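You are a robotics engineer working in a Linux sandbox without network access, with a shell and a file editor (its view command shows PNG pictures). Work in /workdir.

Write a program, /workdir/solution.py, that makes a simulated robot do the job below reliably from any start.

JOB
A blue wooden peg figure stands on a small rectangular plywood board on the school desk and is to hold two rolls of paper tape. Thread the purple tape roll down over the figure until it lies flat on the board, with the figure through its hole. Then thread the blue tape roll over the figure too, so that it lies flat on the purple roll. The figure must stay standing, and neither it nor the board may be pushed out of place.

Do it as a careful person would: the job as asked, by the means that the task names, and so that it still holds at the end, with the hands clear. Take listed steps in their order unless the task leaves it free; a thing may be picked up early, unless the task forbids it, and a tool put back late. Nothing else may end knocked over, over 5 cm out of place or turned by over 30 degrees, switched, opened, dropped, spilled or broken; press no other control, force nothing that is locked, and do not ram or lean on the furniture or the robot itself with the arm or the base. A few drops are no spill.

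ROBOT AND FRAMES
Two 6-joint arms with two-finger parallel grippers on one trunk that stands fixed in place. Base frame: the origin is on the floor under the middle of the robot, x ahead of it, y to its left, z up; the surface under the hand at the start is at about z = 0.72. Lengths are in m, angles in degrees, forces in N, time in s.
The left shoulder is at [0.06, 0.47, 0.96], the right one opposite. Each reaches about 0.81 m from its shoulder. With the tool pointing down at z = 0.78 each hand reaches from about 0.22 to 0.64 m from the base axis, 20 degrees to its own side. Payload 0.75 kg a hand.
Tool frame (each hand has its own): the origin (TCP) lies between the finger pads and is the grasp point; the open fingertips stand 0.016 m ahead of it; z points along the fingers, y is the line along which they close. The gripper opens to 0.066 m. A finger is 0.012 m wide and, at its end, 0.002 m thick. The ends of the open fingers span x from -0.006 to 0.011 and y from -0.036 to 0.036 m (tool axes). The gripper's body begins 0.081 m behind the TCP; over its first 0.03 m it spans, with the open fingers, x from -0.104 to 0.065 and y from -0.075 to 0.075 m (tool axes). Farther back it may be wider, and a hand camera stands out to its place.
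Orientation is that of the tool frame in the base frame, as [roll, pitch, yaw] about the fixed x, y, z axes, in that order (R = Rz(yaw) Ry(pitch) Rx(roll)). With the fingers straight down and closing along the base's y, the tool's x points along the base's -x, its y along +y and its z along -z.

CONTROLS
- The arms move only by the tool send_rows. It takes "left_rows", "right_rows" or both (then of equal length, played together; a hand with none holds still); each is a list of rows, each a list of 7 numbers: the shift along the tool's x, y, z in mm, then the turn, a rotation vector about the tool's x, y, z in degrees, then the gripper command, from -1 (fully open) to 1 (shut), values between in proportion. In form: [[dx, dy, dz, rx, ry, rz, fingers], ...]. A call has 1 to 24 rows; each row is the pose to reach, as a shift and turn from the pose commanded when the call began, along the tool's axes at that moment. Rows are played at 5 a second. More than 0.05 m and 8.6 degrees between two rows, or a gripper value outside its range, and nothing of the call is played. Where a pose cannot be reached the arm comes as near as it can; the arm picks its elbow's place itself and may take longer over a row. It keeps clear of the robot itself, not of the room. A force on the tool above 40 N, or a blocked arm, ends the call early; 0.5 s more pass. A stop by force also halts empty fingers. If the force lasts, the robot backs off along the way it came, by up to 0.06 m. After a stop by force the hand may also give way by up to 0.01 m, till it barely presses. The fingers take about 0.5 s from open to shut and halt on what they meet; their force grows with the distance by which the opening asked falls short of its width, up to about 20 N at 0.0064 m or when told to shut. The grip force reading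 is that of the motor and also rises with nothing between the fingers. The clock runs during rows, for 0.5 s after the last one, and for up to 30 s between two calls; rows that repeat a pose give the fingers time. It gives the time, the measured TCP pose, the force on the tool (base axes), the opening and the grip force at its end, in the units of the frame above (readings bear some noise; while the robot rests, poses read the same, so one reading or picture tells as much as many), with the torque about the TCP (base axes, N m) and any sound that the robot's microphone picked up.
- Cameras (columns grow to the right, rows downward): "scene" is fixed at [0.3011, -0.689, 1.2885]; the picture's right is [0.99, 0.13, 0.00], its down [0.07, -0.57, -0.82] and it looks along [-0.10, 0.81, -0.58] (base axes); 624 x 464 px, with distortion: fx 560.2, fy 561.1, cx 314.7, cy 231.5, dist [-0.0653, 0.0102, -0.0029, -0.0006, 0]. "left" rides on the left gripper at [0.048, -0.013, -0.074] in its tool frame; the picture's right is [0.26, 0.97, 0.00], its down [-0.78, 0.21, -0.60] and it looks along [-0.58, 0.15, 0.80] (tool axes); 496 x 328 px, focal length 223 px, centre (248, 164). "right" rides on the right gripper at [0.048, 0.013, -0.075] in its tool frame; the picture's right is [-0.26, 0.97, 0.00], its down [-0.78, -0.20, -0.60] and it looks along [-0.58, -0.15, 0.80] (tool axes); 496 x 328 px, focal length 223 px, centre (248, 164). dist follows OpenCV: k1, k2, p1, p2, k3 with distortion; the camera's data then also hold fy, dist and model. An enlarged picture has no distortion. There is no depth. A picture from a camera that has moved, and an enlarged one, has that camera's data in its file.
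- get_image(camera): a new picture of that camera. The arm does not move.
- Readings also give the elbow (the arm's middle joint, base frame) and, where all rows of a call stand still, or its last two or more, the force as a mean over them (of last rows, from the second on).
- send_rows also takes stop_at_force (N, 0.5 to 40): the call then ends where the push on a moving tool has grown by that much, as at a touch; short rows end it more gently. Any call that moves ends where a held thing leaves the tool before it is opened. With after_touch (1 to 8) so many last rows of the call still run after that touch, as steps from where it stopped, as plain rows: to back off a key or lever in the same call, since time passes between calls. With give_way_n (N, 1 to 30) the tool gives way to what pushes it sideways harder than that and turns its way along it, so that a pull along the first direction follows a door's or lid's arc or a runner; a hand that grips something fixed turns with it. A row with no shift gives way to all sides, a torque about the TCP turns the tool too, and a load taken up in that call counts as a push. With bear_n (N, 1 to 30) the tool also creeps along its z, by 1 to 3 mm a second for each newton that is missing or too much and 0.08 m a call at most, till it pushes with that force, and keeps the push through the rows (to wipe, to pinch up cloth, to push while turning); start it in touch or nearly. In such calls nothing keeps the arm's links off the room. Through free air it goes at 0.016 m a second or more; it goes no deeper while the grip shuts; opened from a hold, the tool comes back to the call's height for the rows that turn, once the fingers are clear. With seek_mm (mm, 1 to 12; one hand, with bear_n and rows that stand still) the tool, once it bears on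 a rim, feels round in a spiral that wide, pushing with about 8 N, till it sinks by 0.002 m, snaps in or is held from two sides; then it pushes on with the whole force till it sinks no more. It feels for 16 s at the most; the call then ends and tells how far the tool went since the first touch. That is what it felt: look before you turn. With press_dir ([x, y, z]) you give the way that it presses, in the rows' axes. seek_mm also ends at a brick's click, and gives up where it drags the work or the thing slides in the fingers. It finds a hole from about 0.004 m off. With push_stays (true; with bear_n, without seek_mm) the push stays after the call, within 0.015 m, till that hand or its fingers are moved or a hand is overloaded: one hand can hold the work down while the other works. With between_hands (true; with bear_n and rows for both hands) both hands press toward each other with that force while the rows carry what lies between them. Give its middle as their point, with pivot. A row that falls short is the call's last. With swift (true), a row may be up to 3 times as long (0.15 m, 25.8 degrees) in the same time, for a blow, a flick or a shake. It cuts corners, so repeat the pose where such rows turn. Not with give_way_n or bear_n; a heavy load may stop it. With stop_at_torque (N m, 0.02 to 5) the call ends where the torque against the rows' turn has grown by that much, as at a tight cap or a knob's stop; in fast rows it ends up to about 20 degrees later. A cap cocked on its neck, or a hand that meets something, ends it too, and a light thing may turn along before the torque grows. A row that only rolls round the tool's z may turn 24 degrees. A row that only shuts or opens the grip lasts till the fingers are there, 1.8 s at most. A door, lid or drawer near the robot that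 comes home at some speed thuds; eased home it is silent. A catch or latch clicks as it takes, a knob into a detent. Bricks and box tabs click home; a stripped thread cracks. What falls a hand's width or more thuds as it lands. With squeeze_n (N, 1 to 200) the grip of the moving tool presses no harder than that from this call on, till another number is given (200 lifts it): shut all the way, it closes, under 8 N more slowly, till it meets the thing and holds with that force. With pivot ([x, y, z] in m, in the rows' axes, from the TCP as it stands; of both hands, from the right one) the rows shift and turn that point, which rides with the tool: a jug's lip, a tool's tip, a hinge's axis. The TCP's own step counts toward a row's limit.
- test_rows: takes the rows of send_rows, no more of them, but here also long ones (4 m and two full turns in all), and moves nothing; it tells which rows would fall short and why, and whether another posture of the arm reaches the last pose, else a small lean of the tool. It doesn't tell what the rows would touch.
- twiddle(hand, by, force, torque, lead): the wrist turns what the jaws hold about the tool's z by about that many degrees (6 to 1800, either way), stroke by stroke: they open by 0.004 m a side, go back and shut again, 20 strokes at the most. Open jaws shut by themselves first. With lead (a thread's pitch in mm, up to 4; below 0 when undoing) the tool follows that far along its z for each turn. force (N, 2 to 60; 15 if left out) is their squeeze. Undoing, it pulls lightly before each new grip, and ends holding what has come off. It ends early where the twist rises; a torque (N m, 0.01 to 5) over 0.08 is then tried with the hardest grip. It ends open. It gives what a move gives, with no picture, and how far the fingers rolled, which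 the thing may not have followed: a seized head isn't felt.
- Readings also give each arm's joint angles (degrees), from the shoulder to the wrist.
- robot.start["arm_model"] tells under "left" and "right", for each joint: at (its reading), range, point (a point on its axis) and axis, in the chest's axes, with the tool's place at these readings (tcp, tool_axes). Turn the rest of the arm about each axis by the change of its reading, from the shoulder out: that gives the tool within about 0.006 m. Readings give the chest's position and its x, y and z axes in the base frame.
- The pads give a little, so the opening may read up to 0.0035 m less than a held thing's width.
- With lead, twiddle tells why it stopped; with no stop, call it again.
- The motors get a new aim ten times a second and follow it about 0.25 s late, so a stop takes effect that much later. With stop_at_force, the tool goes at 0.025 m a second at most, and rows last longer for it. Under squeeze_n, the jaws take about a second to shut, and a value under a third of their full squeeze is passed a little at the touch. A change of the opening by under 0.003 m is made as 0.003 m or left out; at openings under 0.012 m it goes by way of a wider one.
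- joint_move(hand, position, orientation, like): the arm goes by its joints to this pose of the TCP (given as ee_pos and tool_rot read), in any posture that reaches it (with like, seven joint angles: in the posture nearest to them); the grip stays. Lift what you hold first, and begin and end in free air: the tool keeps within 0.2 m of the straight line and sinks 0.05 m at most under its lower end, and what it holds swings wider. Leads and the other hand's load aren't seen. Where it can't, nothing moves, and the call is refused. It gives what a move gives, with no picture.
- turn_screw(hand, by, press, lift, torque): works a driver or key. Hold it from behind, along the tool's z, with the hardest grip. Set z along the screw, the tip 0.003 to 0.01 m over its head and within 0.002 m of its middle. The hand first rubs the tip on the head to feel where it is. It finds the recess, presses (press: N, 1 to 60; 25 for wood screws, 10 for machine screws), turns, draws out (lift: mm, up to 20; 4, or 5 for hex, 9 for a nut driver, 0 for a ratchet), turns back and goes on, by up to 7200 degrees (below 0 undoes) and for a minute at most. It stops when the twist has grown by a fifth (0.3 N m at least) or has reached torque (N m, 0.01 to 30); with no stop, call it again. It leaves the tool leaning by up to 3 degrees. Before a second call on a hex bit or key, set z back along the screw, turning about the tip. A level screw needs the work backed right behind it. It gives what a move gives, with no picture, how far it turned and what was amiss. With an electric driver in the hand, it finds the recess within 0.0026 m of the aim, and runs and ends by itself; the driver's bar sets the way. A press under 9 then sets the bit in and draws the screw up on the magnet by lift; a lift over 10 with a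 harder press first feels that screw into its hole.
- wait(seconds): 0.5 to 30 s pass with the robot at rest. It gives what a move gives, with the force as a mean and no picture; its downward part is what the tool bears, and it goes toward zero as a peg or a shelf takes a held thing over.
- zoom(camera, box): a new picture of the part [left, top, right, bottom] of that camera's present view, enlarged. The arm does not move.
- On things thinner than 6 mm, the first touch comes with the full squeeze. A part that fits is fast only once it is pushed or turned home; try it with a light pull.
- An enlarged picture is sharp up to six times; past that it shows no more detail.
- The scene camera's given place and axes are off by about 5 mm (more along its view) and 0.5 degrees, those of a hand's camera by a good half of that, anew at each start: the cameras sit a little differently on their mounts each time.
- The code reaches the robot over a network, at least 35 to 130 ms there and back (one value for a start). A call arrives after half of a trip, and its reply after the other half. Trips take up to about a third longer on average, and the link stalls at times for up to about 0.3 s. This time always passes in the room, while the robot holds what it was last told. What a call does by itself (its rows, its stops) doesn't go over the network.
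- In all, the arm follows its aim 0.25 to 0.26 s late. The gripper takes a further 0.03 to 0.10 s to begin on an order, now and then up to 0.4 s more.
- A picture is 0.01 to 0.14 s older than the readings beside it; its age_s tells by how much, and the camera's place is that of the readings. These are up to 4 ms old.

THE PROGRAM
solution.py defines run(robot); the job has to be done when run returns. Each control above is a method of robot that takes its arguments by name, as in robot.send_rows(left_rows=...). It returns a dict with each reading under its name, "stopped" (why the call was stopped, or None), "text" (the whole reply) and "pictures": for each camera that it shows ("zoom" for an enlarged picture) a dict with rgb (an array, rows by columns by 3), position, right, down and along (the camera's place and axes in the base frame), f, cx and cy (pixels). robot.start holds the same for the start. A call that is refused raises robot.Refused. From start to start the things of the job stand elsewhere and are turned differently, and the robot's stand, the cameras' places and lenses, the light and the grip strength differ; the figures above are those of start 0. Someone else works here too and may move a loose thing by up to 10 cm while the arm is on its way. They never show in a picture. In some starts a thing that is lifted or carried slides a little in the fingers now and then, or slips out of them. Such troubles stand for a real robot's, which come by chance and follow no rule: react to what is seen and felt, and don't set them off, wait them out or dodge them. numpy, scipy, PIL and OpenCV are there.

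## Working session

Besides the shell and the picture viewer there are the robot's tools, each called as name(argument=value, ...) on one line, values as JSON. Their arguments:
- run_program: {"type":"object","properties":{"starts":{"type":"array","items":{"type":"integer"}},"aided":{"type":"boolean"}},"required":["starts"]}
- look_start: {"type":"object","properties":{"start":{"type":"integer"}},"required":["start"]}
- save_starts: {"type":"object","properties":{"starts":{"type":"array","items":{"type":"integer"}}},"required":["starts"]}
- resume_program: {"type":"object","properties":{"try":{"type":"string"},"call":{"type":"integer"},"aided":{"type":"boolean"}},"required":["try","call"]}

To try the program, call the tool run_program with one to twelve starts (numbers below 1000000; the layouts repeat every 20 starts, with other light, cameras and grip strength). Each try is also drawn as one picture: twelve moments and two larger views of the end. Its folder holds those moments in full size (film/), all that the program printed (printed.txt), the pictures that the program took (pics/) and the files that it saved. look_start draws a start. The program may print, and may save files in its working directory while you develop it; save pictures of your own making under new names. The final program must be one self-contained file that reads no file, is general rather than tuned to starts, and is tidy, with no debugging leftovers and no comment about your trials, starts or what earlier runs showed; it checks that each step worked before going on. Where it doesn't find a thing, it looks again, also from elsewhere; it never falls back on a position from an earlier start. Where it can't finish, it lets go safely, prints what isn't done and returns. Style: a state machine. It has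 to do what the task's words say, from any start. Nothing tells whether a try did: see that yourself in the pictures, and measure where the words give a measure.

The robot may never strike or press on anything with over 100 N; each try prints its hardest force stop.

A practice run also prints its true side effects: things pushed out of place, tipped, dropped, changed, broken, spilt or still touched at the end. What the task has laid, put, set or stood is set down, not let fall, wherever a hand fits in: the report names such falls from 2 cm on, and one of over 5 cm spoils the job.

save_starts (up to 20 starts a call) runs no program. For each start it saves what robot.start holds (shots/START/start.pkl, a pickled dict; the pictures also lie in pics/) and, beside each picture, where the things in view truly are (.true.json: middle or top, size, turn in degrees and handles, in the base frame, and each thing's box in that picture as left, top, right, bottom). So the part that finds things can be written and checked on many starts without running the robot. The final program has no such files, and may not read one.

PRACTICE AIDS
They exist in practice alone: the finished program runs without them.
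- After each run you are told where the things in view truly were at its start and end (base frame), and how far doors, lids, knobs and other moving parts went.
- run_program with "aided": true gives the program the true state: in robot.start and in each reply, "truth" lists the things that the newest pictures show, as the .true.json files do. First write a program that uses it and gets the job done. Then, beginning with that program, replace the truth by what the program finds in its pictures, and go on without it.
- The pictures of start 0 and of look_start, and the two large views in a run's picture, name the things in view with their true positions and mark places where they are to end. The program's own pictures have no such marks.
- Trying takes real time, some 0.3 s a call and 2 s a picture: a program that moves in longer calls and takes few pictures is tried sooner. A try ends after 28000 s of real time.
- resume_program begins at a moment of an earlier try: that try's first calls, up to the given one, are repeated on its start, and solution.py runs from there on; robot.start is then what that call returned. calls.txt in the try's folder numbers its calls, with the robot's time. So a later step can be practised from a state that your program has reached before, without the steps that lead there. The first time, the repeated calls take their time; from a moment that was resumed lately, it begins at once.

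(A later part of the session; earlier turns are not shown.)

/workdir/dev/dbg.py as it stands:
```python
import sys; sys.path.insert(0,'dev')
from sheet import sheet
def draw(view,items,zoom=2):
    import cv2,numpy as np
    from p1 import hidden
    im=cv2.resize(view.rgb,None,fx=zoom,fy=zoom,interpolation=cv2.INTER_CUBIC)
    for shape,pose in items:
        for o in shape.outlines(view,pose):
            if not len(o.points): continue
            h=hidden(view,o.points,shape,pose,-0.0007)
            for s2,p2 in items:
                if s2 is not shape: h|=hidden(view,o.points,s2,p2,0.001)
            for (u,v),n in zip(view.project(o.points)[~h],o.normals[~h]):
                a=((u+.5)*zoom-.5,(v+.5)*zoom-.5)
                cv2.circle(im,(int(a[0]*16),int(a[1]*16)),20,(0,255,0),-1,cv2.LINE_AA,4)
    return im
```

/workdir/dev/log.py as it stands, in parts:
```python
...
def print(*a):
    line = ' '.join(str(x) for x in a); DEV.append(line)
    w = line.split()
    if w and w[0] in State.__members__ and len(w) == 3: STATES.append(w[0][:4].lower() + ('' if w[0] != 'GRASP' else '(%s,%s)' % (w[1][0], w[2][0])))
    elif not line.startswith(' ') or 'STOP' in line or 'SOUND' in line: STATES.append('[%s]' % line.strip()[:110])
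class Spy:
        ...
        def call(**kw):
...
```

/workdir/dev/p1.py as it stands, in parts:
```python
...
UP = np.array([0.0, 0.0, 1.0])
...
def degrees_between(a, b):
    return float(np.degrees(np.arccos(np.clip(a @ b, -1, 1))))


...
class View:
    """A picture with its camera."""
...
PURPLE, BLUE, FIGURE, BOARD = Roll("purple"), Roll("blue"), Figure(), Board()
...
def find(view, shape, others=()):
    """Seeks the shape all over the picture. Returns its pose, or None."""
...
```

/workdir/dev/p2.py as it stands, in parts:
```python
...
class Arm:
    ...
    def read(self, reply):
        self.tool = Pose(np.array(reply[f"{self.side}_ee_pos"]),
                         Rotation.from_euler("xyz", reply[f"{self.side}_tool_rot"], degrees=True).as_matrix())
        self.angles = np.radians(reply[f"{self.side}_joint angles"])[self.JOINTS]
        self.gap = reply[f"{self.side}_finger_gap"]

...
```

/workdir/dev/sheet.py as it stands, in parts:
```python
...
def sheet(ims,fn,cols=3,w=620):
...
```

run_program(starts=[24,25,26,27,28,29,30,31], aided=true)

```text
start 24: the program ran to its end; ended at 149 s after 101 calls; force stops 0; side effects: none; picture: runs/011_start24/film.png
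truly, at the start (base frame, m): paper tape roll middle [0.394, -0.268, 0.727], turned 54.0 degrees; plywood plaque middle [0.46, -0.11, 0.724], turned -90.0 degrees; paper tape roll middle [0.395, 0.067, 0.727], turned -103.0 degrees; wooden peg figure middle [0.46, -0.11, 0.758], turned -90.0 degrees; plywood offcut middle [0.558, 0.109, 0.729], turned -115.0 degrees; twine reel middle [0.542, -0.315, 0.736], turned -86.0 degrees; plywood offcut middle [0.581, 0.131, 0.735], turned -39.0 degrees; plywood offcut middle [0.57, 0.122, 0.723], turned -70.0 degrees; button middle [0.581, -0.248, 0.722], turned -73.0 degrees; button middle [0.584, -0.216, 0.722], turned -99.0 degrees; button middle [0.582, -0.18, 0.722], turned -96.0 degrees; button middle [0.616, -0.248, 0.722], turned -90.0 degrees; drawing paper middle [0.595, 0.168, 0.72], its own corners [[0.447, 0.273, 0.721], [0.446, 0.063, 0.721], [0.743, 0.063, 0.72], [0.744, 0.273, 0.72]], 100% lying open; button middle [0.618, -0.214, 0.722], turned -93.0 degrees; pink paper middle [0.48, -0.48, 0.732], its own corners [[0.338, -0.383, 0.732], [0.342, -0.582, 0.732], [0.622, -0.578, 0.732], [0.618, -0.378, 0.732]], 100% lying open; twine reel middle [0.643, -0.302, 0.736], turned -65.0 degrees
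truly, at the end (base frame, m): paper tape roll middle [0.46, -0.111, 0.735], turned 78.0 degrees; plywood plaque middle [0.46, -0.11, 0.724], turned -90.0 degrees; paper tape roll middle [0.46, -0.111, 0.75], turned -116.0 degrees; stapler arm middle [0.514, 0.456, 0.835], turned to -0.0 degrees (shut 0.0, open 16.0); stapler middle [0.515, 0.458, 0.803], turned -112.0 degrees; plywood star middle [0.438, 0.456, 0.726], turned -68.0 degrees; clear box middle [0.5, 0.458, 0.754], turned -90.0 degrees; pink paper middle [0.48, -0.48, 0.732], its own corners [[0.338, -0.383, 0.732], [0.342, -0.582, 0.732], [0.622, -0.578, 0.732], [0.618, -0.378, 0.732]], 100% lying open; pink folder middle [0.475, -0.48, 0.726], turned -88.0 degrees; clear box middle [0.545, 0.338, 0.754], turned -90.0 degrees; clear bead case lid middle [0.608, 0.338, 0.803], turned to -0.0 degrees (shut 0.0, open 105.0); twine reel middle [0.542, -0.315, 0.736], turned -86.0 degrees; wooden bead middle [0.57, 0.36, 0.735], turned -66.0 degrees; wooden bead middle [0.57, 0.339, 0.735], turned -102.0 degrees; wooden bead middle [0.573, 0.316, 0.735], turned -77.0 degrees; wooden bead middle [0.596, 0.362, 0.735], turned -111.0 degrees
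truly, parts that move: stapler arm turns from 0 (shut) to 16 (open) degrees: -0 at the start, -0 to -0 on the way, -0 at the end; clear bead case lid turns from 0 (shut) to 105 (open) degrees: -0 at the start, -0 to -0 on the way, -0 at the end; lamp shade turns from -50 (shut) to 50 (open) degrees: 0 at the start, 0 to 0 on the way, 0 at the end
surv choo appr gras(p,r) appr surv choo appr gras(p,r) aim thre rele insp choo appr surv choo appr surv choo appr surv choo appr surv choo appr gras(b,r) aim thre rele insp park [Done: both rolls lie flat around the standing figure.] [calls 101 time 148.7 cpu 11 Fmax 30]

start 25: the program ran to its end; ended at 150 s after 98 calls; force stops 0; side effects: none; picture: runs/011_start25/film.png
truly, at the start (base frame, m): paper tape roll middle [0.345, -0.234, 0.727], turned 81.0 degrees; plywood plaque middle [0.46, -0.06, 0.724], turned -90.0 degrees; paper tape roll middle [0.337, 0.122, 0.727], turned -82.0 degrees; twine reel middle [0.542, -0.265, 0.736], turned -86.0 degrees; pink paper middle [0.48, -0.43, 0.732], its own corners [[0.338, -0.333, 0.732], [0.342, -0.532, 0.732], [0.622, -0.528, 0.732], [0.618, -0.328, 0.732]], 100% lying open; pink folder middle [0.475, -0.43, 0.726], turned -88.0 degrees; button middle [0.581, -0.198, 0.722], turned -73.0 degrees; wooden peg figure middle [0.46, -0.06, 0.758], turned -90.0 degrees; button middle [0.584, -0.166, 0.722], turned -99.0 degrees; twine reel middle [0.643, -0.252, 0.736], turned -65.0 degrees; button middle [0.616, -0.198, 0.722], turned -90.0 degrees; button middle [0.582, -0.13, 0.722], turned -96.0 degrees; button middle [0.618, -0.164, 0.722], turned -93.0 degrees; button middle [0.618, -0.133, 0.722], turned -76.0 degrees; lamp shade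 middle [0.728, -0.205, 1.164], turned to 0.0 degrees (shut -50.0, open 50.0); crumpled foil middle [0.704, -0.144, 0.734], turned -88.0 degrees
truly, at the end (base frame, m): paper tape roll middle [0.461, -0.059, 0.735], turned 90.0 degrees; plywood plaque middle [0.46, -0.06, 0.724], turned -90.0 degrees; paper tape roll middle [0.46, -0.061, 0.75], turned -144.0 degrees; stapler arm middle [0.514, 0.506, 0.835], turned to -0.0 degrees (shut 0.0, open 16.0); stapler middle [0.515, 0.508, 0.803], turned -112.0 degrees; pink paper middle [0.48, -0.43, 0.732], its own corners [[0.338, -0.333, 0.732], [0.342, -0.532, 0.732], [0.622, -0.528, 0.732], [0.618, -0.328, 0.732]], 100% lying open; pink folder middle [0.475, -0.43, 0.726], turned -88.0 degrees; plywood star middle [0.438, 0.506, 0.726], turned -68.0 degrees; clear box middle [0.5, 0.508, 0.754], turned -90.0 degrees; clear box middle [0.545, 0.388, 0.754], turned -90.0 degrees; clear bead case lid middle [0.608, 0.388, 0.803], turned to -0.0 degrees (shut 0.0, open 105.0); wooden bead middle [0.57, 0.41, 0.735], turned -66.0 degrees; wooden bead middle [0.57, 0.389, 0.735], turned -102.0 degrees; twine reel middle [0.542, -0.265, 0.736], turned -86.0 degrees; clear bead case middle [0.61, 0.388, 0.761], turned -90.0 degrees; wooden bead middle [0.596, 0.412, 0.735], turned -111.0 degrees
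truly, parts that move: lamp shade turns from -50 (shut) to 50 (open) degrees: 0 at the start, 0 to 0 on the way, 0 at the end; stapler arm turns from 0 (shut) to 16 (open) degrees: -0 at the start, -0 to -0 on the way, -0 at the end; clear bead case lid turns from 0 (shut) to 105 (open) degrees: -0 at the start, -0 to -0 on the way, -0 at the end
surv choo appr gras(p,r) appr choo appr gras(p,r) aim thre rele insp choo appr gras(b,l) set_ choo appr gras(b,r) aim thre rele insp park [Done: both rolls lie flat around the standing figure.] [calls 98 time 150.1 cpu 8 Fmax 27]

start 26: the program ran to its end; ended at 137 s after 94 calls; force stops 0; side effects: none; picture: runs/011_start26/film.png
truly, at the start (base frame, m): paper tape roll middle [0.362, -0.232, 0.727], turned 91.0 degrees; plywood plaque middle [0.46, -0.06, 0.724], turned -90.0 degrees; paper tape roll middle [0.409, 0.153, 0.727], turned -77.0 degrees; wooden peg figure middle [0.46, -0.06, 0.758], turned -90.0 degrees; twine reel middle [0.542, -0.265, 0.736], turned -86.0 degrees; button middle [0.581, -0.198, 0.722], turned -73.0 degrees; button middle [0.584, -0.166, 0.722], turned -99.0 degrees; button middle [0.582, -0.13, 0.722], turned -96.0 degrees; button middle [0.616, -0.198, 0.722], turned -90.0 degrees; pink paper middle [0.48, -0.43, 0.732], its own corners [[0.338, -0.333, 0.732], [0.342, -0.532, 0.732], [0.622, -0.528, 0.732], [0.618, -0.328, 0.732]], 100% lying open; button middle [0.618, -0.164, 0.722], turned -93.0 degrees; pink folder middle [0.475, -0.43, 0.726], turned -88.0 degrees; button middle [0.618, -0.133, 0.722], turned -76.0 degrees; twine reel middle [0.643, -0.252, 0.736], turned -65.0 degrees; lamp shade middle [0.728, -0.205, 1.164], turned to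 0.0 degrees (shut -50.0, open 50.0); plywood offcut middle [0.558, 0.159, 0.729], turned -115.0 degrees
truly, at the end (base frame, m): paper tape roll middle [0.46, -0.06, 0.735], turned 89.0 degrees; plywood plaque middle [0.46, -0.06, 0.724], turned -90.0 degrees; paper tape roll middle [0.461, -0.059, 0.75], turned -114.0 degrees; pink paper middle [0.48, -0.43, 0.732], its own corners [[0.338, -0.333, 0.732], [0.342, -0.532, 0.732], [0.622, -0.528, 0.732], [0.618, -0.328, 0.732]], 100% lying open; pink folder middle [0.475, -0.43, 0.726], turned -88.0 degrees; clear box middle [0.545, 0.388, 0.754], turned -90.0 degrees; twine reel middle [0.542, -0.265, 0.736], turned -86.0 degrees; button middle [0.581, -0.198, 0.722], turned -73.0 degrees; plywood offcut middle [0.581, 0.181, 0.735], turned -39.0 degrees; lamp arm middle [0.726, -0.556, 1.069], turned to -0.0 degrees (shut -25.0, open 15.0); drawing paper middle [0.595, 0.218, 0.72], its own corners [[0.447, 0.323, 0.721], [0.447, 0.113, 0.721], [0.743, 0.113, 0.72], [0.744, 0.323, 0.72]], 100% lying open; plywood offcut middle [0.558, 0.159, 0.729], turned -115.0 degrees; plywood offcut middle [0.57, 0.172, 0.723], turned -70.0 degrees; twine reel middle [0.643, -0.252, 0.736], turned -65.0 degrees; wooden peg figure middle [0.461, -0.06, 0.758], turned -90.0 degrees; button middle [0.584, -0.166, 0.722], turned -99.0 degrees
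truly, parts that move: lamp shade turns from -50 (shut) to 50 (open) degrees: 0 at the start, 0 to 0 on the way, 0 at the end; clear bead case lid turns from 0 (shut) to 105 (open) degrees: -0 at the start, -0 to -0 on the way, -0 at the end; stool seat turns from 0 (shut) to 3600 (open) degrees: -0 at the start, -0 to -0 on the way, -0 at the end; stapler arm turns from 0 (shut) to 16 (open) degrees: -0 at the start, -0 to -0 on the way, -0 at the end; lamp arm turns from -25 (shut) to 15 (open) degrees: -0 at the start, -0 to -0 on the way, -0 at the end
surv choo appr gras(p,r) appr choo appr gras(p,r) aim thre rele insp choo appr gras(b,l) set_ choo appr gras(b,r) aim thre rele insp park [Done: both rolls lie flat around the standing figure.] [calls 94 time 136.7 cpu 8 Fmax 26]

start 27: the program ran to its end; ended at 115 s after 74 calls; force stops 0; side effects: none; picture: runs/011_start27/film.png
truly, at the start (base frame, m): paper tape roll middle [0.51, -0.227, 0.727], turned -126.0 degrees; plywood plaque middle [0.51, -0.11, 0.724], turned -90.0 degrees; paper tape roll middle [0.449, 0.076, 0.727], turned -48.0 degrees; twine reel middle [0.592, -0.315, 0.736], turned -86.0 degrees; pink paper middle [0.53, -0.48, 0.732], its own corners [[0.388, -0.382, 0.732], [0.392, -0.582, 0.732], [0.672, -0.578, 0.732], [0.668, -0.378, 0.732]], 100% lying open; pink folder middle [0.525, -0.48, 0.726], turned -88.0 degrees; button middle [0.631, -0.247, 0.722], turned -72.0 degrees; twine reel middle [0.693, -0.302, 0.736], turned -65.0 degrees; button middle [0.634, -0.216, 0.722], turned -99.0 degrees; wooden peg figure middle [0.51, -0.11, 0.758], turned -90.0 degrees; button middle [0.666, -0.247, 0.722], turned -90.0 degrees; button middle [0.632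, -0.18, 0.722], turned -96.0 degrees; button middle [0.668, -0.214, 0.722], turned -93.0 degrees; button middle [0.668, -0.183, 0.722], turned -76.0 degrees; plywood offcut middle [0.608, 0.109, 0.729], turned -115.0 degrees; plywood offcut middle [0.631, 0.131, 0.735], turned -39.0 degrees
truly, at the end (base frame, m): paper tape roll middle [0.511, -0.11, 0.735], turned -146.0 degrees; plywood plaque middle [0.51, -0.11, 0.724], turned -90.0 degrees; paper tape roll middle [0.543, -0.006, 0.727], turned -88.0 degrees; pink paper middle [0.53, -0.48, 0.732], its own corners [[0.388, -0.382, 0.732], [0.392, -0.582, 0.732], [0.672, -0.578, 0.732], [0.668, -0.378, 0.732]], 100% lying open; pink folder middle [0.525, -0.48, 0.726], turned -88.0 degrees; twine reel middle [0.592, -0.315, 0.736], turned -86.0 degrees; wooden peg figure middle [0.511, -0.11, 0.758], turned -90.0 degrees; button middle [0.631, -0.247, 0.722], turned -72.0 degrees
truly, parts that move: clear bead case lid turns from 0 (shut) to 105 (open) degrees: -0 at the start, -0 to -0 on the way, -0 at the end
surv choo appr gras(p,r) aim thre rele insp choo appr gras(b,l) set_ choo appr gras(b,r) appr choo appr surv choo give park [Not done: the blue roll isn't on the figure (out of reach).] [calls 74 time 115.3 cpu 6 Fmax 27]

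start 28: the program ran to its end; ended at 150 s after 97 calls; force stops 0; side effects: none; picture: runs/011_start28/film.png
truly, at the start (base frame, m): paper tape roll middle [0.384, -0.152, 0.727], turned -123.0 degrees; plywood plaque middle [0.51, -0.01, 0.724], turned -90.0 degrees; paper tape roll middle [0.438, 0.161, 0.727], turned -86.0 degrees; wooden peg figure middle [0.51, -0.01, 0.758], turned -90.0 degrees; plywood offcut middle [0.608, 0.209, 0.729], turned -115.0 degrees; twine reel middle [0.592, -0.215, 0.736], turned -86.0 degrees; plywood offcut middle [0.62, 0.222, 0.723], turned -70.0 degrees; plywood offcut middle [0.631, 0.231, 0.735], turned -39.0 degrees; pink paper middle [0.53, -0.38, 0.732], its own corners [[0.388, -0.283, 0.732], [0.392, -0.482, 0.732], [0.672, -0.478, 0.732], [0.668, -0.278, 0.732]], 100% lying open; pink folder middle [0.525, -0.38, 0.726], turned -88.0 degrees; button middle [0.631, -0.148, 0.722], turned -73.0 degrees; button middle [0.634, -0.116, 0.722], turned -99.0 degrees; drawing paper middle [0.645, 0.268, 0.72], its own corners [[0.497, 0.373, 0.721], [0.497, 0.163, 0.721], [0.794, 0.163, 0.72], [0.794, 0.373, 0.72]], 100% lying open; button middle [0.632, -0.081, 0.722], turned -96.0 degrees; button middle [0.666, -0.148, 0.722], turned -90.0 degrees; button middle [0.668, -0.114, 0.722], turned -93.0 degrees
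truly, at the end (base frame, m): paper tape roll middle [0.51, -0.009, 0.735], turned -108.0 degrees; plywood plaque middle [0.51, -0.01, 0.724], turned -90.0 degrees; paper tape roll middle [0.509, -0.009, 0.75], turned -63.0 degrees; pink paper middle [0.53, -0.38, 0.732], its own corners [[0.388, -0.283, 0.732], [0.392, -0.482, 0.732], [0.672, -0.478, 0.732], [0.668, -0.278, 0.732]], 100% lying open; pink folder middle [0.525, -0.38, 0.726], turned -88.0 degrees; clear box middle [0.595, 0.438, 0.754], turned -90.0 degrees; twine reel middle [0.592, -0.215, 0.736], turned -86.0 degrees; plywood offcut middle [0.608, 0.209, 0.729], turned -115.0 degrees; plywood offcut middle [0.631, 0.231, 0.735], turned -39.0 degrees; plywood offcut middle [0.62, 0.222, 0.723], turned -70.0 degrees; drawing paper middle [0.645, 0.268, 0.72], its own corners [[0.497, 0.373, 0.721], [0.497, 0.163, 0.721], [0.794, 0.163, 0.72], [0.794, 0.373, 0.72]], 100% lying open
truly, parts that move: stapler arm turns from 0 (shut) to 16 (open) degrees: -0 at the start, -0 to -0 on the way, -0 at the end; clear bead case lid turns from 0 (shut) to 105 (open) degrees: -0 at the start, -0 to -0 on the way, -0 at the end; stool seat turns from 0 (shut) to 3600 (open) degrees: -0 at the start, -0 to -0 on the way, -0 at the end
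surv choo appr gras(p,r) appr choo appr gras(p,r) aim thre rele insp choo appr gras(b,l) set_ choo appr gras(b,r) aim thre rele insp park [Done: both rolls lie flat around the standing figure.] [calls 97 time 149.7 cpu 10 Fmax 28]

start 29: the program ran to its end; ended at 162 s after 112 calls; force stops 0; side effects: none; picture: runs/011_start29/film.png
truly, at the start (base frame, m): paper tape roll middle [0.394, -0.222, 0.727], turned 5.0 degrees; plywood plaque middle [0.46, -0.06, 0.724], turned -90.0 degrees; paper tape roll middle [0.36, 0.101, 0.727], turned 133.0 degrees; twine reel middle [0.542, -0.265, 0.736], turned -86.0 degrees; wooden peg figure middle [0.46, -0.06, 0.758], turned -90.0 degrees; pink paper middle [0.48, -0.43, 0.732], its own corners [[0.338, -0.332, 0.732], [0.342, -0.532, 0.732], [0.622, -0.528, 0.732], [0.618, -0.328, 0.732]], 100% lying open; button middle [0.581, -0.197, 0.722], turned -72.0 degrees; pink folder middle [0.475, -0.43, 0.726], turned -88.0 degrees; button middle [0.584, -0.166, 0.722], turned -99.0 degrees; button middle [0.582, -0.13, 0.722], turned -96.0 degrees; button middle [0.616, -0.197, 0.722], turned -90.0 degrees; twine reel middle [0.643, -0.252, 0.736], turned -65.0 degrees; button middle [0.618, -0.164, 0.722], turned -93.0 degrees; button middle [0.618, -0.133, 0.722], turned -76.0 degrees; plywood offcut middle [0.558, 0.159, 0.729], turned -115.0 degrees; plywood offcut middle [0.581, 0.181, 0.735], turned -39.0 degrees
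truly, at the end (base frame, m): paper tape roll middle [0.46, -0.061, 0.735], turned 18.0 degrees; plywood plaque middle [0.46, -0.06, 0.724], turned -90.0 degrees; paper tape roll middle [0.459, -0.061, 0.75], turned 158.0 degrees; pink paper middle [0.48, -0.43, 0.732], its own corners [[0.338, -0.332, 0.732], [0.342, -0.532, 0.732], [0.622, -0.528, 0.732], [0.618, -0.328, 0.732]], 100% lying open; pink folder middle [0.475, -0.43, 0.726], turned -88.0 degrees; clear box middle [0.545, 0.388, 0.754], turned -90.0 degrees; twine reel middle [0.542, -0.265, 0.736], turned -86.0 degrees; button middle [0.581, -0.197, 0.722], turned -72.0 degrees; plywood offcut middle [0.581, 0.181, 0.735], turned -39.0 degrees; plywood offcut middle [0.558, 0.159, 0.729], turned -115.0 degrees; drawing paper middle [0.595, 0.218, 0.72], its own corners [[0.447, 0.323, 0.721], [0.446, 0.113, 0.721], [0.743, 0.113, 0.72], [0.743, 0.323, 0.72]], 100% lying open; lamp arm middle [0.726, -0.556, 1.069], turned to -0.0 degrees (shut -25.0, open 15.0); twine reel middle [0.643, -0.252, 0.736], turned -65.0 degrees; wooden peg figure middle [0.46, -0.06, 0.758], turned -90.0 degrees; button middle [0.584, -0.166, 0.722], turned -99.0 degrees
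truly, parts that move: clear bead case lid turns from 0 (shut) to 105 (open) degrees: -0 at the start, -0 to -0 on the way, -0 at the end; stapler arm turns from 0 (shut) to 16 (open) degrees: -0 at the start, -0 to -0 on the way, -0 at the end; lamp arm turns from -25 (shut) to 15 (open) degrees: -0 at the start, -0 to -0 on the way, -0 at the end
surv choo appr gras(p,r) aim thre rele insp choo appr surv choo appr surv choo appr surv choo appr gras(b,l) set_ choo appr choo appr gras(b,r) aim thre rele insp park [Done: both rolls lie flat around the standing figure.] [calls 112 time 161.5 cpu 10 Fmax 29]

start 30: the program ran to its end; ended at 103 s after 78 calls; force stops 0; side effects: none; picture: runs/011_start30/film.png
truly, at the start (base frame, m): paper tape roll middle [0.471, -0.202, 0.727], turned 44.0 degrees; plywood plaque middle [0.46, -0.01, 0.724], turned -90.0 degrees; paper tape roll middle [0.345, 0.08, 0.727], turned 134.0 degrees; pink paper middle [0.48, -0.38, 0.732], its own corners [[0.338, -0.283, 0.732], [0.342, -0.482, 0.732], [0.622, -0.478, 0.732], [0.618, -0.278, 0.732]], 100% lying open; pink folder middle [0.475, -0.38, 0.726], turned -88.0 degrees; twine reel middle [0.542, -0.215, 0.736], turned -86.0 degrees; wooden peg figure middle [0.46, -0.01, 0.758], turned -90.0 degrees; twine reel middle [0.643, -0.202, 0.736], turned -65.0 degrees; button middle [0.581, -0.148, 0.722], turned -73.0 degrees; lamp arm middle [0.726, -0.506, 1.069], turned to -0.0 degrees (shut -25.0, open 15.0); button middle [0.584, -0.116, 0.722], turned -99.0 degrees; lamp shade middle [0.728, -0.155, 1.164], turned to 0.0 degrees (shut -50.0, open 50.0); button middle [0.582, -0.08, 0.722], turned -96.0 degrees; card wallet middle [0.755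, -0.337, 0.752], turned -87.0 degrees; notebook middle [0.75, -0.35, 0.732], turned -90.0 degrees; plywood offcut middle [0.558, 0.209, 0.729], turned -115.0 degrees
truly, at the end (base frame, m): paper tape roll middle [0.462, -0.008, 0.735], turned 55.0 degrees; plywood plaque middle [0.46, -0.01, 0.724], turned -90.0 degrees; paper tape roll middle [0.462, -0.008, 0.75], turned 151.0 degrees; stapler arm middle [0.514, 0.556, 0.835], turned to -0.0 degrees (shut 0.0, open 16.0); pink paper middle [0.48, -0.38, 0.732], its own corners [[0.338, -0.283, 0.732], [0.342, -0.482, 0.732], [0.622, -0.478, 0.732], [0.618, -0.278, 0.732]], 100% lying open; pink folder middle [0.475, -0.38, 0.726], turned -88.0 degrees; stapler middle [0.515, 0.558, 0.803], turned -112.0 degrees; plywood star middle [0.438, 0.556, 0.726], turned -68.0 degrees; clear box middle [0.545, 0.438, 0.754], turned -90.0 degrees; clear bead case lid middle [0.608, 0.438, 0.803], turned to -0.0 degrees (shut 0.0, open 105.0); clear box middle [0.5, 0.558, 0.754], turned -90.0 degrees; clear bead case middle [0.61, 0.438, 0.761], turned -90.0 degrees; twine reel middle [0.542, -0.215, 0.736], turned -86.0 degrees; plywood offcut middle [0.581, 0.231, 0.735], turned -39.0 degrees; plywood offcut middle [0.558, 0.209, 0.729], turned -115.0 degrees; plywood offcut middle [0.57, 0.222, 0.723], turned -70.0 degrees
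truly, parts that move: lamp arm turns from -25 (shut) to 15 (open) degrees: -0 at the start, -0 to -0 on the way, -0 at the end; lamp shade turns from -50 (shut) to 50 (open) degrees: 0 at the start, 0 to 0 on the way, 0 at the end; stapler arm turns from 0 (shut) to 16 (open) degrees: -0 at the start, -0 to -0 on the way, -0 at the end; clear bead case lid turns from 0 (shut) to 105 (open) degrees: -0 at the start, -0 to -0 on the way, -0 at the end
surv choo appr gras(p,r) appr choo appr gras(p,r) aim thre rele insp choo appr gras(b,r) aim thre rele insp park [Done: both rolls lie flat around the standing figure.] [calls 78 time 102.5 cpu 8 Fmax 30]

start 31: the program ran to its end; ended at 148 s after 100 calls; force stops 0; side effects: none; picture: runs/011_start31/film.png
truly, at the start (base frame, m): paper tape roll middle [0.442, -0.119, 0.727], turned -178.0 degrees; plywood plaque middle [0.51, -0.01, 0.724], turned -90.0 degrees; paper tape roll middle [0.424, 0.085, 0.727], turned -90.0 degrees; twine reel middle [0.592, -0.215, 0.736], turned -86.0 degrees; wooden peg figure middle [0.51, -0.01, 0.758], turned -90.0 degrees; pink paper middle [0.53, -0.38, 0.732], its own corners [[0.388, -0.283, 0.732], [0.392, -0.482, 0.732], [0.672, -0.478, 0.732], [0.668, -0.278, 0.732]], 100% lying open; pink folder middle [0.525, -0.38, 0.726], turned -88.0 degrees; button middle [0.631, -0.148, 0.722], turned -73.0 degrees; button middle [0.634, -0.116, 0.722], turned -99.0 degrees; button middle [0.632, -0.081, 0.722], turned -96.0 degrees; button middle [0.666, -0.148, 0.722], turned -90.0 degrees; twine reel middle [0.693, -0.202, 0.736], turned -65.0 degrees; button middle [0.668, -0.114, 0.722], turned -93.0 degrees; button middle [0.668, -0.083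, 0.722], turned -76.0 degrees; plywood offcut middle [0.608, 0.209, 0.729], turned -115.0 degrees; plywood offcut middle [0.631, 0.231, 0.735], turned -39.0 degrees
truly, at the end (base frame, m): paper tape roll middle [0.511, -0.008, 0.735], turned -170.0 degrees; plywood plaque middle [0.51, -0.01, 0.724], turned -90.0 degrees; paper tape roll middle [0.511, -0.008, 0.75], turned -68.0 degrees; pink paper middle [0.53, -0.38, 0.732], its own corners [[0.388, -0.283, 0.732], [0.392, -0.482, 0.732], [0.672, -0.478, 0.732], [0.668, -0.278, 0.732]], 100% lying open; pink folder middle [0.525, -0.38, 0.726], turned -88.0 degrees; plywood star middle [0.488, 0.556, 0.726], turned -68.0 degrees; stapler middle [0.565, 0.558, 0.803], turned -112.0 degrees; clear box middle [0.595, 0.438, 0.754], turned -90.0 degrees; clear box middle [0.55, 0.558, 0.754], turned -90.0 degrees; clear bead case lid middle [0.658, 0.438, 0.803], turned to -0.0 degrees (shut 0.0, open 105.0); wooden bead middle [0.62, 0.439, 0.735], turned -102.0 degrees; wooden bead middle [0.623, 0.416, 0.735], turned -77.0 degrees; twine reel middle [0.592, -0.215, 0.736], turned -86.0 degrees; wooden bead middle [0.648, 0.414, 0.735], turned -85.0 degrees; clear bead case middle [0.66, 0.438, 0.761], turned -90.0 degrees; plywood offcut middle [0.608, 0.209, 0.729], turned -115.0 degrees
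truly, parts that move: stapler arm turns from 0 (shut) to 16 (open) degrees: -0 at the start, -0 to -0 on the way, -0 at the end; clear bead case lid turns from 0 (shut) to 105 (open) degrees: -0 at the start, -0 to -0 on the way, -0 at the end
surv choo appr gras(p,r) appr choo appr gras(p,r) aim thre rele insp choo appr gras(b,l) set_ choo appr gras(b,r) aim thre rele insp park [Done: both rolls lie flat around the standing figure.] [calls 100 time 147.6 cpu 9 Fmax 30]
```

```bash
cd /workdir; python dev/sum.py runs/011*; cat dev/sheet.py; grep -v -E 'partsup|shows|thread' runs/011_start27/dev.txt | tail -32 | cut -c1-190
```

```text
011_start24    pr n9 first err  2.8 | true miss max 1.4 | err max 1.2 z  0.2 | hold  4.7.. 5.1 tilt 3 end h 2.5 tilt 1 | fig moved 1.0
011_start24    br n8 first err  3.6 | true miss max 1.4 | err max 1.2 z  0.5 | hold  4.9.. 5.4 tilt 4 end h 3.5 tilt 0 | fig moved 0.0
011_start25    pr n10 first err  5.4 | true miss max 2.3 | err max 1.3 z  1.6 | hold  6.4.. 6.7 tilt 2 end h 3.5 tilt 1 | fig moved 0.0
011_start25    br n7 first err  2.1 | true miss max 2.3 | err max 1.7 z  1.0 | hold  4.6.. 5.0 tilt 2 end h 1.5 tilt 1 | fig moved 0.0
011_start26    pr n8 first err  2.4 | true miss max 2.2 | err max 1.8 z  1.4 | hold  4.0.. 5.3 tilt 2 end h 1.5 tilt 1 | fig moved 1.0
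011_start26    br n8 first err  2.7 | true miss max 2.2 | err max 1.4 z  0.6 | hold  3.9.. 4.2 tilt 2 end h 2.5 tilt 2 | fig moved 0.0
011_start27    pr n10 first err  8.3 | true miss max 2.3 | err max 1.4 z  1.0 | hold  6.6.. 7.0 tilt 4 end h 3.5 tilt 1 | fig moved 1.0
011_start28    pr n9 first err  7.4 | true miss max 2.2 | err max 2.1 z  1.1 | hold  5.1.. 5.5 tilt 4 end h 3.5 tilt 1 | fig moved 1.4
011_start28    br n8 first err  5.0 | true miss max 2.3 | err max 0.9 z  0.6 | hold  4.7.. 4.9 tilt 4 end h 0.5 tilt 1 | fig moved 1.0
011_start29    pr n11 first err  8.5 | true miss max 3.6 | err max 0.7 z  0.1 | hold  4.9.. 5.4 tilt 4 end h 1.5 tilt 1 | fig moved 0.0
011_start29    br n7 first err  4.7 | true miss max 2.2 | err max 1.3 z -0.0 | hold  5.7.. 6.2 tilt 5 end h 3.5 tilt 1 | fig moved 0.0
011_start30    pr n10 first err  4.7 | true miss max 2.3 | err max 1.2 z -0.2 | hold  4.7.. 6.0 tilt 3 end h 4.5 tilt 0 | fig moved 1.0
011_start30    br n8 first err  2.8 | true miss max 3.2 | err max 1.5 z  1.1 | hold  5.0.. 5.3 tilt 2 end h 1.5 tilt 1 | fig moved 0.0
011_start31    pr n10 first err  7.9 | true miss max 2.3 | err max 2.1 z  0.6 | hold  4.7.. 5.5 tilt 3 end h 3.5 tilt 1 | fig moved 1.4
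011_start31    br n8 first err  5.0 | true miss max 2.9 | err max 1.6 z  1.1 | hold  5.1.. 5.6 tilt 4 end h 2.5 tilt 4 | fig moved 0.0
err mean [-0.5   0.03  0.72] rms [0.85 0.54 0.87] true miss rms 1.44 max 3.6
import sys,pickle,cv2,numpy as np
def sheet(ims,fn,cols=3,w=620):
    out=[]
    for t,im in ims:
        im=cv2.resize(im,(w,int(w*im.shape[0]/im.shape[1])),interpolation=cv2.INTER_AREA if im.shape[1]>w else cv2.INTER_CUBIC).copy()
        cv2.putText(im,t,(5,20),0,0.6,(0,255,0),2); out.append(im)
    h=max(i.shape[0] for i in out)
    out=[np.pad(i,((0,h-i.shape[0]),(0,0),(0,0))) for i in out]
    while len(out)%cols: out.append(np.zeros_like(out[0]))
    cv2.imwrite(fn,np.vstack([np.hstack(out[i:i+cols]) for i in range(0,len(out),cols)])[...,::-1])
if __name__=='__main__':
    log=pickle.load(open(sys.argv[1]+'/log.pkl','rb'))
    ims=[(l['tag'],l['pic']['rgb']) for l in log if l['kind']=='pic']
    a=int(sys.argv[2]) if len(sys.argv)>2 else 0
    print(len(ims))
    sheet(ims[a:a+9],'pics/s.png')
   grasp 0.018 miss [-1.9 -4.6 15.4] axis [-0.4  5.5] z 4.5 shift [-1.4  0.2  0.4]
      move 49 l [ -1.9   4.6 -15.4] err [-0.5  0.4  0.1] [ 0.1 -0.2 -0.2] str 0.481 F 7 gap 66.0
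   grasp 0.0 miss [-1.0 -1.2 -0.4] axis [-0.4  5.4] z 4.9 shift [-1.4  0.2  0.4]
      move 52 l [   0.0    0.0  101.2] err [ 0.1 -0.4 -1.5] [-0.1  0.1 -0.1] str 0.480 F 8 gap 44.0
SET_ASIDE blue left
      move 53 l [ 59.0 -41.2   1.5] err [-0.8  0.4 -0.5] [ 0.1  0.2  0.1] str 0.550 F 22 gap 44.0
      move 55 l [ -3.2   1.6 -72.3] err [-0.4 -0.4  0.4] [ 0.1 -0.0 -0.1] str 0.529 F 8 gap 44.0
      move 57 l [  1.6  -1.1 -20.4] err [-0.4  0.4 -0.5] [ 0.1 -0.0  0.0] str 0.530 F 21 gap 44.0
      move 59 l [  0.0   0.0  93.3] err [-1.4  0.3 -2.4] [-0.0  0.3  0.1] str 0.530 F 10 gap 66.0
CHOOSE_HAND blue left
      move 60 l [-217.4  351.4  157.4] err [ 0.2  1.2  4.2] [-0.5 -1.5 -0.1] str 0.259 F 13 gap 66.0
APPROACH blue right
      move 61 r [ 317.6  159.3 -152.0] err [ -2.7  -1.5 -15.0] [-0.7  1.6 -0.3] str 0.470 F 18 gap 65.8
      move 62 r [  2.7   1.5  15.0] err [-1.3 -1.8 -2.1] [-0.2  0.4  0.0] str 0.470 F 13 gap 65.8
   costs 0/22:0.21 15/22:1.60 -15/22:0.24 30/26:3.16 -30/26:0.36 45/34:2.63 -45/34:0.51 60/38:2.34 -60/38:0.67 75/38:5.60 -75/38:3.97 90/38:9.58 -90/38:7.34
GRASP blue right
      move 64 r [ 75.5   9.8 -15.4] err [-0.4 -0.8  1.0] [-0.0  0.3  0.3] str 0.544 F 25 gap 65.8
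      move 65 r [ -0.0   3.5 -56.1] err [ 0.7 -1.0 -0.3] [-0.2 -0.3  0.3] str 0.544 F 5 gap 65.8
APPROACH blue right
      move 67 r [  0.0   0.0  62.9] err [-1.0  0.3 -4.5] [-0.0  0.2  0.1] str 0.543 F 8 gap 65.8
      move 68 r [-73.2 -11.1  14.5] err [ 1.2 -0.1  5.2] [-0.2 -0.5  0.2] str 0.470 F 20 gap 65.8
CHOOSE_HAND blue right
      move 70 r [-165.3 -317.6  139.8] err [-0.4  3.5  7.8] [ 0.9 -2.0  0.5] str 0.259 F 10 gap 65.8
APPROACH blue left
      move 71 l [ 295.1 -136.9 -149.2] err [-1.4 -5.3 -6.4] [-0.2  1.2 -0.2] str 0.415 F 16 gap 66.0
SURVEY blue left
CHOOSE_HAND blue left
GIVE_UP blue left
PARK blue left
      move 74 l [-187.5  266.0  151.4] err [ 0.3  2.7  2.3] [-0.1 -0.9  0.2] str 0.259 F 9 gap 66.0
Not done: the blue roll isn't on the figure (out of reach).
calls 74 time 115.3 cpu 6 Fmax 27
```

```bash
cd /workdir; grep -v -E 'partsup|shows|thread|costs' runs/011_start24/dev.txt | awk '/INSPECT purple/{f=1} f' | head -36| cut -c1-150;  echo; grep -v -E 'partsup|shows|thread|costs' runs/011_start29/dev.txt | awk '/INSPECT purple/{f=1} f' | head -32| cut -c1-150
```

```text
INSPECT purple right
      move 44 r [  0.0   0.0  33.2] err [ 0.6  1.3 -1.9] [ 0.3  0.2  0.0] str 0.521 F 9 gap 65.8
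      move 45 r [-54.4  -0.6  -3.1] err [-1.0  0.8  2.8] [ 0.2 -0.5  0.1] str 0.452 F 20 gap 65.8
   parts {('glossy blue', True): array([-0.0,  1.3,  0.0]), ('purple', False): array([-0.1,  0.5,  7.5])}
CHOOSE_HAND blue right
APPROACH blue right
      move 47 r [  77.9  139.0   12.2] err [-1.7  0.3 -1.8] [-0.3  0.5 -0.1] str 0.462 F 17 gap 65.8
SURVEY blue right
CHOOSE_HAND blue right
APPROACH blue right
      move 50 r [ 1.7 -0.3  1.8] err [-0.3 -0.6 -1.0] [-0.2  0.1 -0.0] str 0.462 F 6 gap 65.8
SURVEY blue right
      move 52 r [-63.8   0.0  86.0] err [ 0.3  1.0  1.2] [ 0.4 -0.5  0.3] str 0.445 F 10 gap 65.8
CHOOSE_HAND blue right
APPROACH blue right
      move 54 r [ 61.0  -7.3 -86.2] err [ 0.8 -2.5 -0.4] [-0.2  0.0 -0.2] str 0.479 F 12 gap 65.8
SURVEY blue right
      move 56 r [ -82.0 -236.8  181.2] err [-1.6  3.2  3.0] [ 0.9 -0.6  0.5] str 0.407 F 11 gap 65.8
      move 57 r [ 1.6 -3.2 -3.0] err [-0.0 -0.2 -1.3] [-0.0  0.1  0.0] str 0.407 F 16 gap 65.8
      move 58 l [ 305.9 -182.6  -21.3] err [-0.0 -2.5 -7.5] [ 1.0  1.3 -0.1] str 0.519 F 29 gap 66.0
CHOOSE_HAND blue right
      move 60 l [-108.0  340.7   27.4] err [ 0.3 -0.4  3.1] [-1.0 -1.0  0.6] str 0.259 F 14 gap 66.0
APPROACH blue right
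      move 61 r [ 182.9  184.2 -179.5] err [ 0.4 -0.3 -3.4] [-0.5  0.4 -0.1] str 0.462 F 17 gap 65.8
SURVEY blue right
      move 63 r [-174.6 -129.8   88.4] err [ 2.4  2.1  5.1] [ 0.5 -1.0  0.4] str 0.319 F 15 gap 65.8
      move 65 r [ -29.7 -177.0   54.9] err [-2.9 -0.3  0.0] [ 0.3 -0.2  0.1] str 0.259 F 10 gap 65.8
      move 66 l [ 148.2 -152.6  -63.1] err [-3.1 -0.8 -3.5] [ 0.6  0.7 -0.1] str 0.348 F 14 gap 66.0
CHOOSE_HAND blue left
      move 68 l [-37.8 208.3  63.5] err [-0.4 -0.7  0.3] [-0.7 -0.5 -0.1] str 0.259 F 9 gap 66.0
APPROACH blue right
      move 69 r [ 342.7  188.9 -145.0] err [-1.4  0.9 -8.4] [-0.5  1.3 -0.1] str 0.450 F 17 gap 65.8
GRASP blue right
      move 71 r [ 77.4  -7.5 -19.3] err [-0.1  0.3 -1.2] [ 0.4  0.0  0.5] str 0.545 F 28 gap 65.8
      move 72 r [  3.0  -1.3 -53.9] err [ 1.4  0.2  1.0] [ 0.1 -0.3  0.1] str 0.548 F 18 gap 65.8
   grasp 0.045 miss [ 3.2 -1.8 39.7] axis [ 2.9  2.0] z -6.2 shift [ 5.7  0.7 -3.9]

INSPECT purple right
      move 38 r [  0.0   0.0  29.6] err [ 0.3  0.3  0.1] [ 0.0 -0.1 -0.0] str 0.555 F 8 gap 66.0
      move 39 r [-54.1  -1.7  -5.1] err [ 0.5  0.2  1.2] [ 0.0 -0.1  0.1] str 0.487 F 21 gap 66.0
   parts {('glossy blue', True): array([ 1.4,  1.4,  0.0]), ('purple', False): array([ 0.2,  1.4,  7.5])}
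CHOOSE_HAND blue right
APPROACH blue right
      move 41 r [  43.6  158.7   13.8] err [-0.9 -1.6  1.6] [-0.5 -0.1 -0.1] str 0.447 F 19 gap 66.0
SURVEY blue right
CHOOSE_HAND blue right
APPROACH blue right
      move 44 r [ 0.8  1.7 -1.6] err [-0.3  0.5 -1.3] [-0.2  0.1  0.4] str 0.447 F 15 gap 66.0
SURVEY blue right
      move 46 r [-63.8   0.0  86.3] err [ 0.4  1.0  2.1] [ 0.3 -0.4 -0.0] str 0.442 F 8 gap 66.0
      move 48 r [  -2.2 -249.1   61.9] err [ 1.1  2.5 -0.4] [ 0.7 -0.1  0.5] str 0.407 F 16 gap 66.0
      move 49 r [-1.1 -2.5  0.4] err [-0.0  1.5  2.9] [ 0.5 -0.4  0.1] str 0.407 F 18 gap 66.0
      move 50 l [ 241.1 -171.8   30.1] err [ 1.3 -1.0 -4.3] [ 1.0  0.9 -0.1] str 0.462 F 23 gap 66.0
CHOOSE_HAND blue right
      move 52 l [-82.2 285.9 -26.4] err [-0.4 -0.6  1.7] [-0.8 -0.8  0.0] str 0.259 F 15 gap 66.0
APPROACH blue right
      move 53 r [ 194.2  209.0 -151.9] err [-0.6 -1.3 -2.3] [-0.3  0.3 -0.1] str 0.447 F 13 gap 66.0
SURVEY blue right
      move 55 r [-159.9 -169.3   87.3] err [-0.6  0.7  3.2] [ 0.3 -0.6  0.1] str 0.319 F 15 gap 66.0
      move 57 r [ -27.8 -174.4   56.8] err [-0.9  0.5  1.9] [ 0.3 -0.4  0.2] str 0.259 F 8 gap 66.0
      move 58 l [ 148.7 -152.0  -61.7] err [-2.0 -0.4 -1.9] [ 0.3  0.7  0.1] str 0.348 F 15 gap 66.0
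CHOOSE_HAND blue left
APPROACH blue left
      move 60 l [ 47.5 -10.8 -83.1] err [-0.0 -0.3 -1.1] [-0.0 -0.2 -0.1] str 0.393 F 15 gap 66.0
GRASP blue left
      move 62 l [ 50.4  -8.2 -16.9] err [ 0.8 -1.5 -1.1] [ 0.2  0.4 -0.3] str 0.423 F 15 gap 66.0
      move 63 l [ -0.6  -0.1 -54.0] err [ 2.2 -0.4  2.0] [ 0.2 -0.2 -0.3] str 0.423 F 6 gap 66.0
   grasp 0.045 miss [  5.4   1.8  45.5] axis [-1.5 -1.2] z -1.3 shift [ 1.4  1.5 -3.7]
      move 65 l [ -1.9  -6.5 -27.5] err [ 0.4 -0.2  0.4] [-0.1 -0.5 -0.0] str 0.423 F 7 gap 66.0
```

```bash
cd /workdir; cat > dev/t12.py <<'E'
"""find() on logged pictures: t12.py run call... """
import sys,pickle; sys.path.insert(0,'dev')
import numpy as np
np.set_printoptions(precision=0,suppress=True,linewidth=220,sign=' ',floatmode='fixed')
exec(open('dev/p1.py').read())
from dbg import draw
from sheet import sheet
ims=[]
for a in sys.argv[1:]:
    if a.startswith('runs'): log={l['call']:l for l in pickle.load(open(a+'/log.pkl','rb'))}; r=a; continue
    l=log[int(a)]; v=View(l['pic']); v.origin=l.get('origin',v.origin)
    items=[(s,p) for s in (PURPLE,BLUE) if (p:=find(v,s))]
    print(r,a,[(s.colour,p.point*1000,round(degrees_between(p.axis,UP))) for s,p in items],'true',[(t['centre'],t['tilt']) for t in l['truth'] or [] if t['name']=='paper tape roll'])
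    ims.append((r[-7:]+' '+a,draw(v,items,zoom=620/v.size[0])))
sheet(ims[:9],'pics/s.png')
E
python dev/t12.py runs/011_start24 48 49 53 59 runs/011_start29 42 51 runs/011_start27 69 72 73
```

```text
runs/011_start24 48 [('purple', array([ 458., -130.,  727.]), 2)] true [([0.46, -0.111, 0.735], 0), ([0.395, 0.067, 0.727], 0)]
runs/011_start24 49 [('blue', array([ 394.,   62.,  727.]), 0)] true [([0.46, -0.111, 0.735], 0), ([0.395, 0.067, 0.727], 0)]
runs/011_start24 53 [('purple', array([ 455., -135.,  726.]), 3), ('blue', array([ 392.,   41.,  727.]), 4)] true [([0.46, -0.111, 0.735], 0), ([0.395, 0.067, 0.727], 0)]
runs/011_start24 59 [('purple', array([ 463., -112.,  729.]), 1), ('blue', array([ 394.,   62.,  727.]), 0)] true [([0.46, -0.111, 0.735], 0), ([0.395, 0.067, 0.727], 0)]
runs/011_start29 42 [('purple', array([478., -75., 728.]), 3)] true [([0.46, -0.061, 0.735], 0), ([0.36, 0.101, 0.727], 0)]
runs/011_start29 51 [('purple', array([453., -69., 730.]), 1), ('blue', array([ 355.,   95.,  728.]), 1)] true [([0.46, -0.061, 0.735], 0), ([0.36, 0.101, 0.727], 0)]
runs/011_start27 69 [('purple', array([520., -99., 741.]), 4), ('blue', array([ 544.,    8.,  730.]), 4)] true [([0.511, -0.11, 0.735], 0), ([0.543, -0.006, 0.727], 0)]
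runs/011_start27 72 [] true [([0.511, -0.11, 0.735], 0), ([0.543, -0.006, 0.727], 0)]
runs/011_start27 73 [('purple', array([ 519., -107.,  728.]), 1), ('blue', array([551.,  -1., 725.]), 1)] true [([0.511, -0.11, 0.735], 0), ([0.543, -0.006, 0.727], 0)]
```

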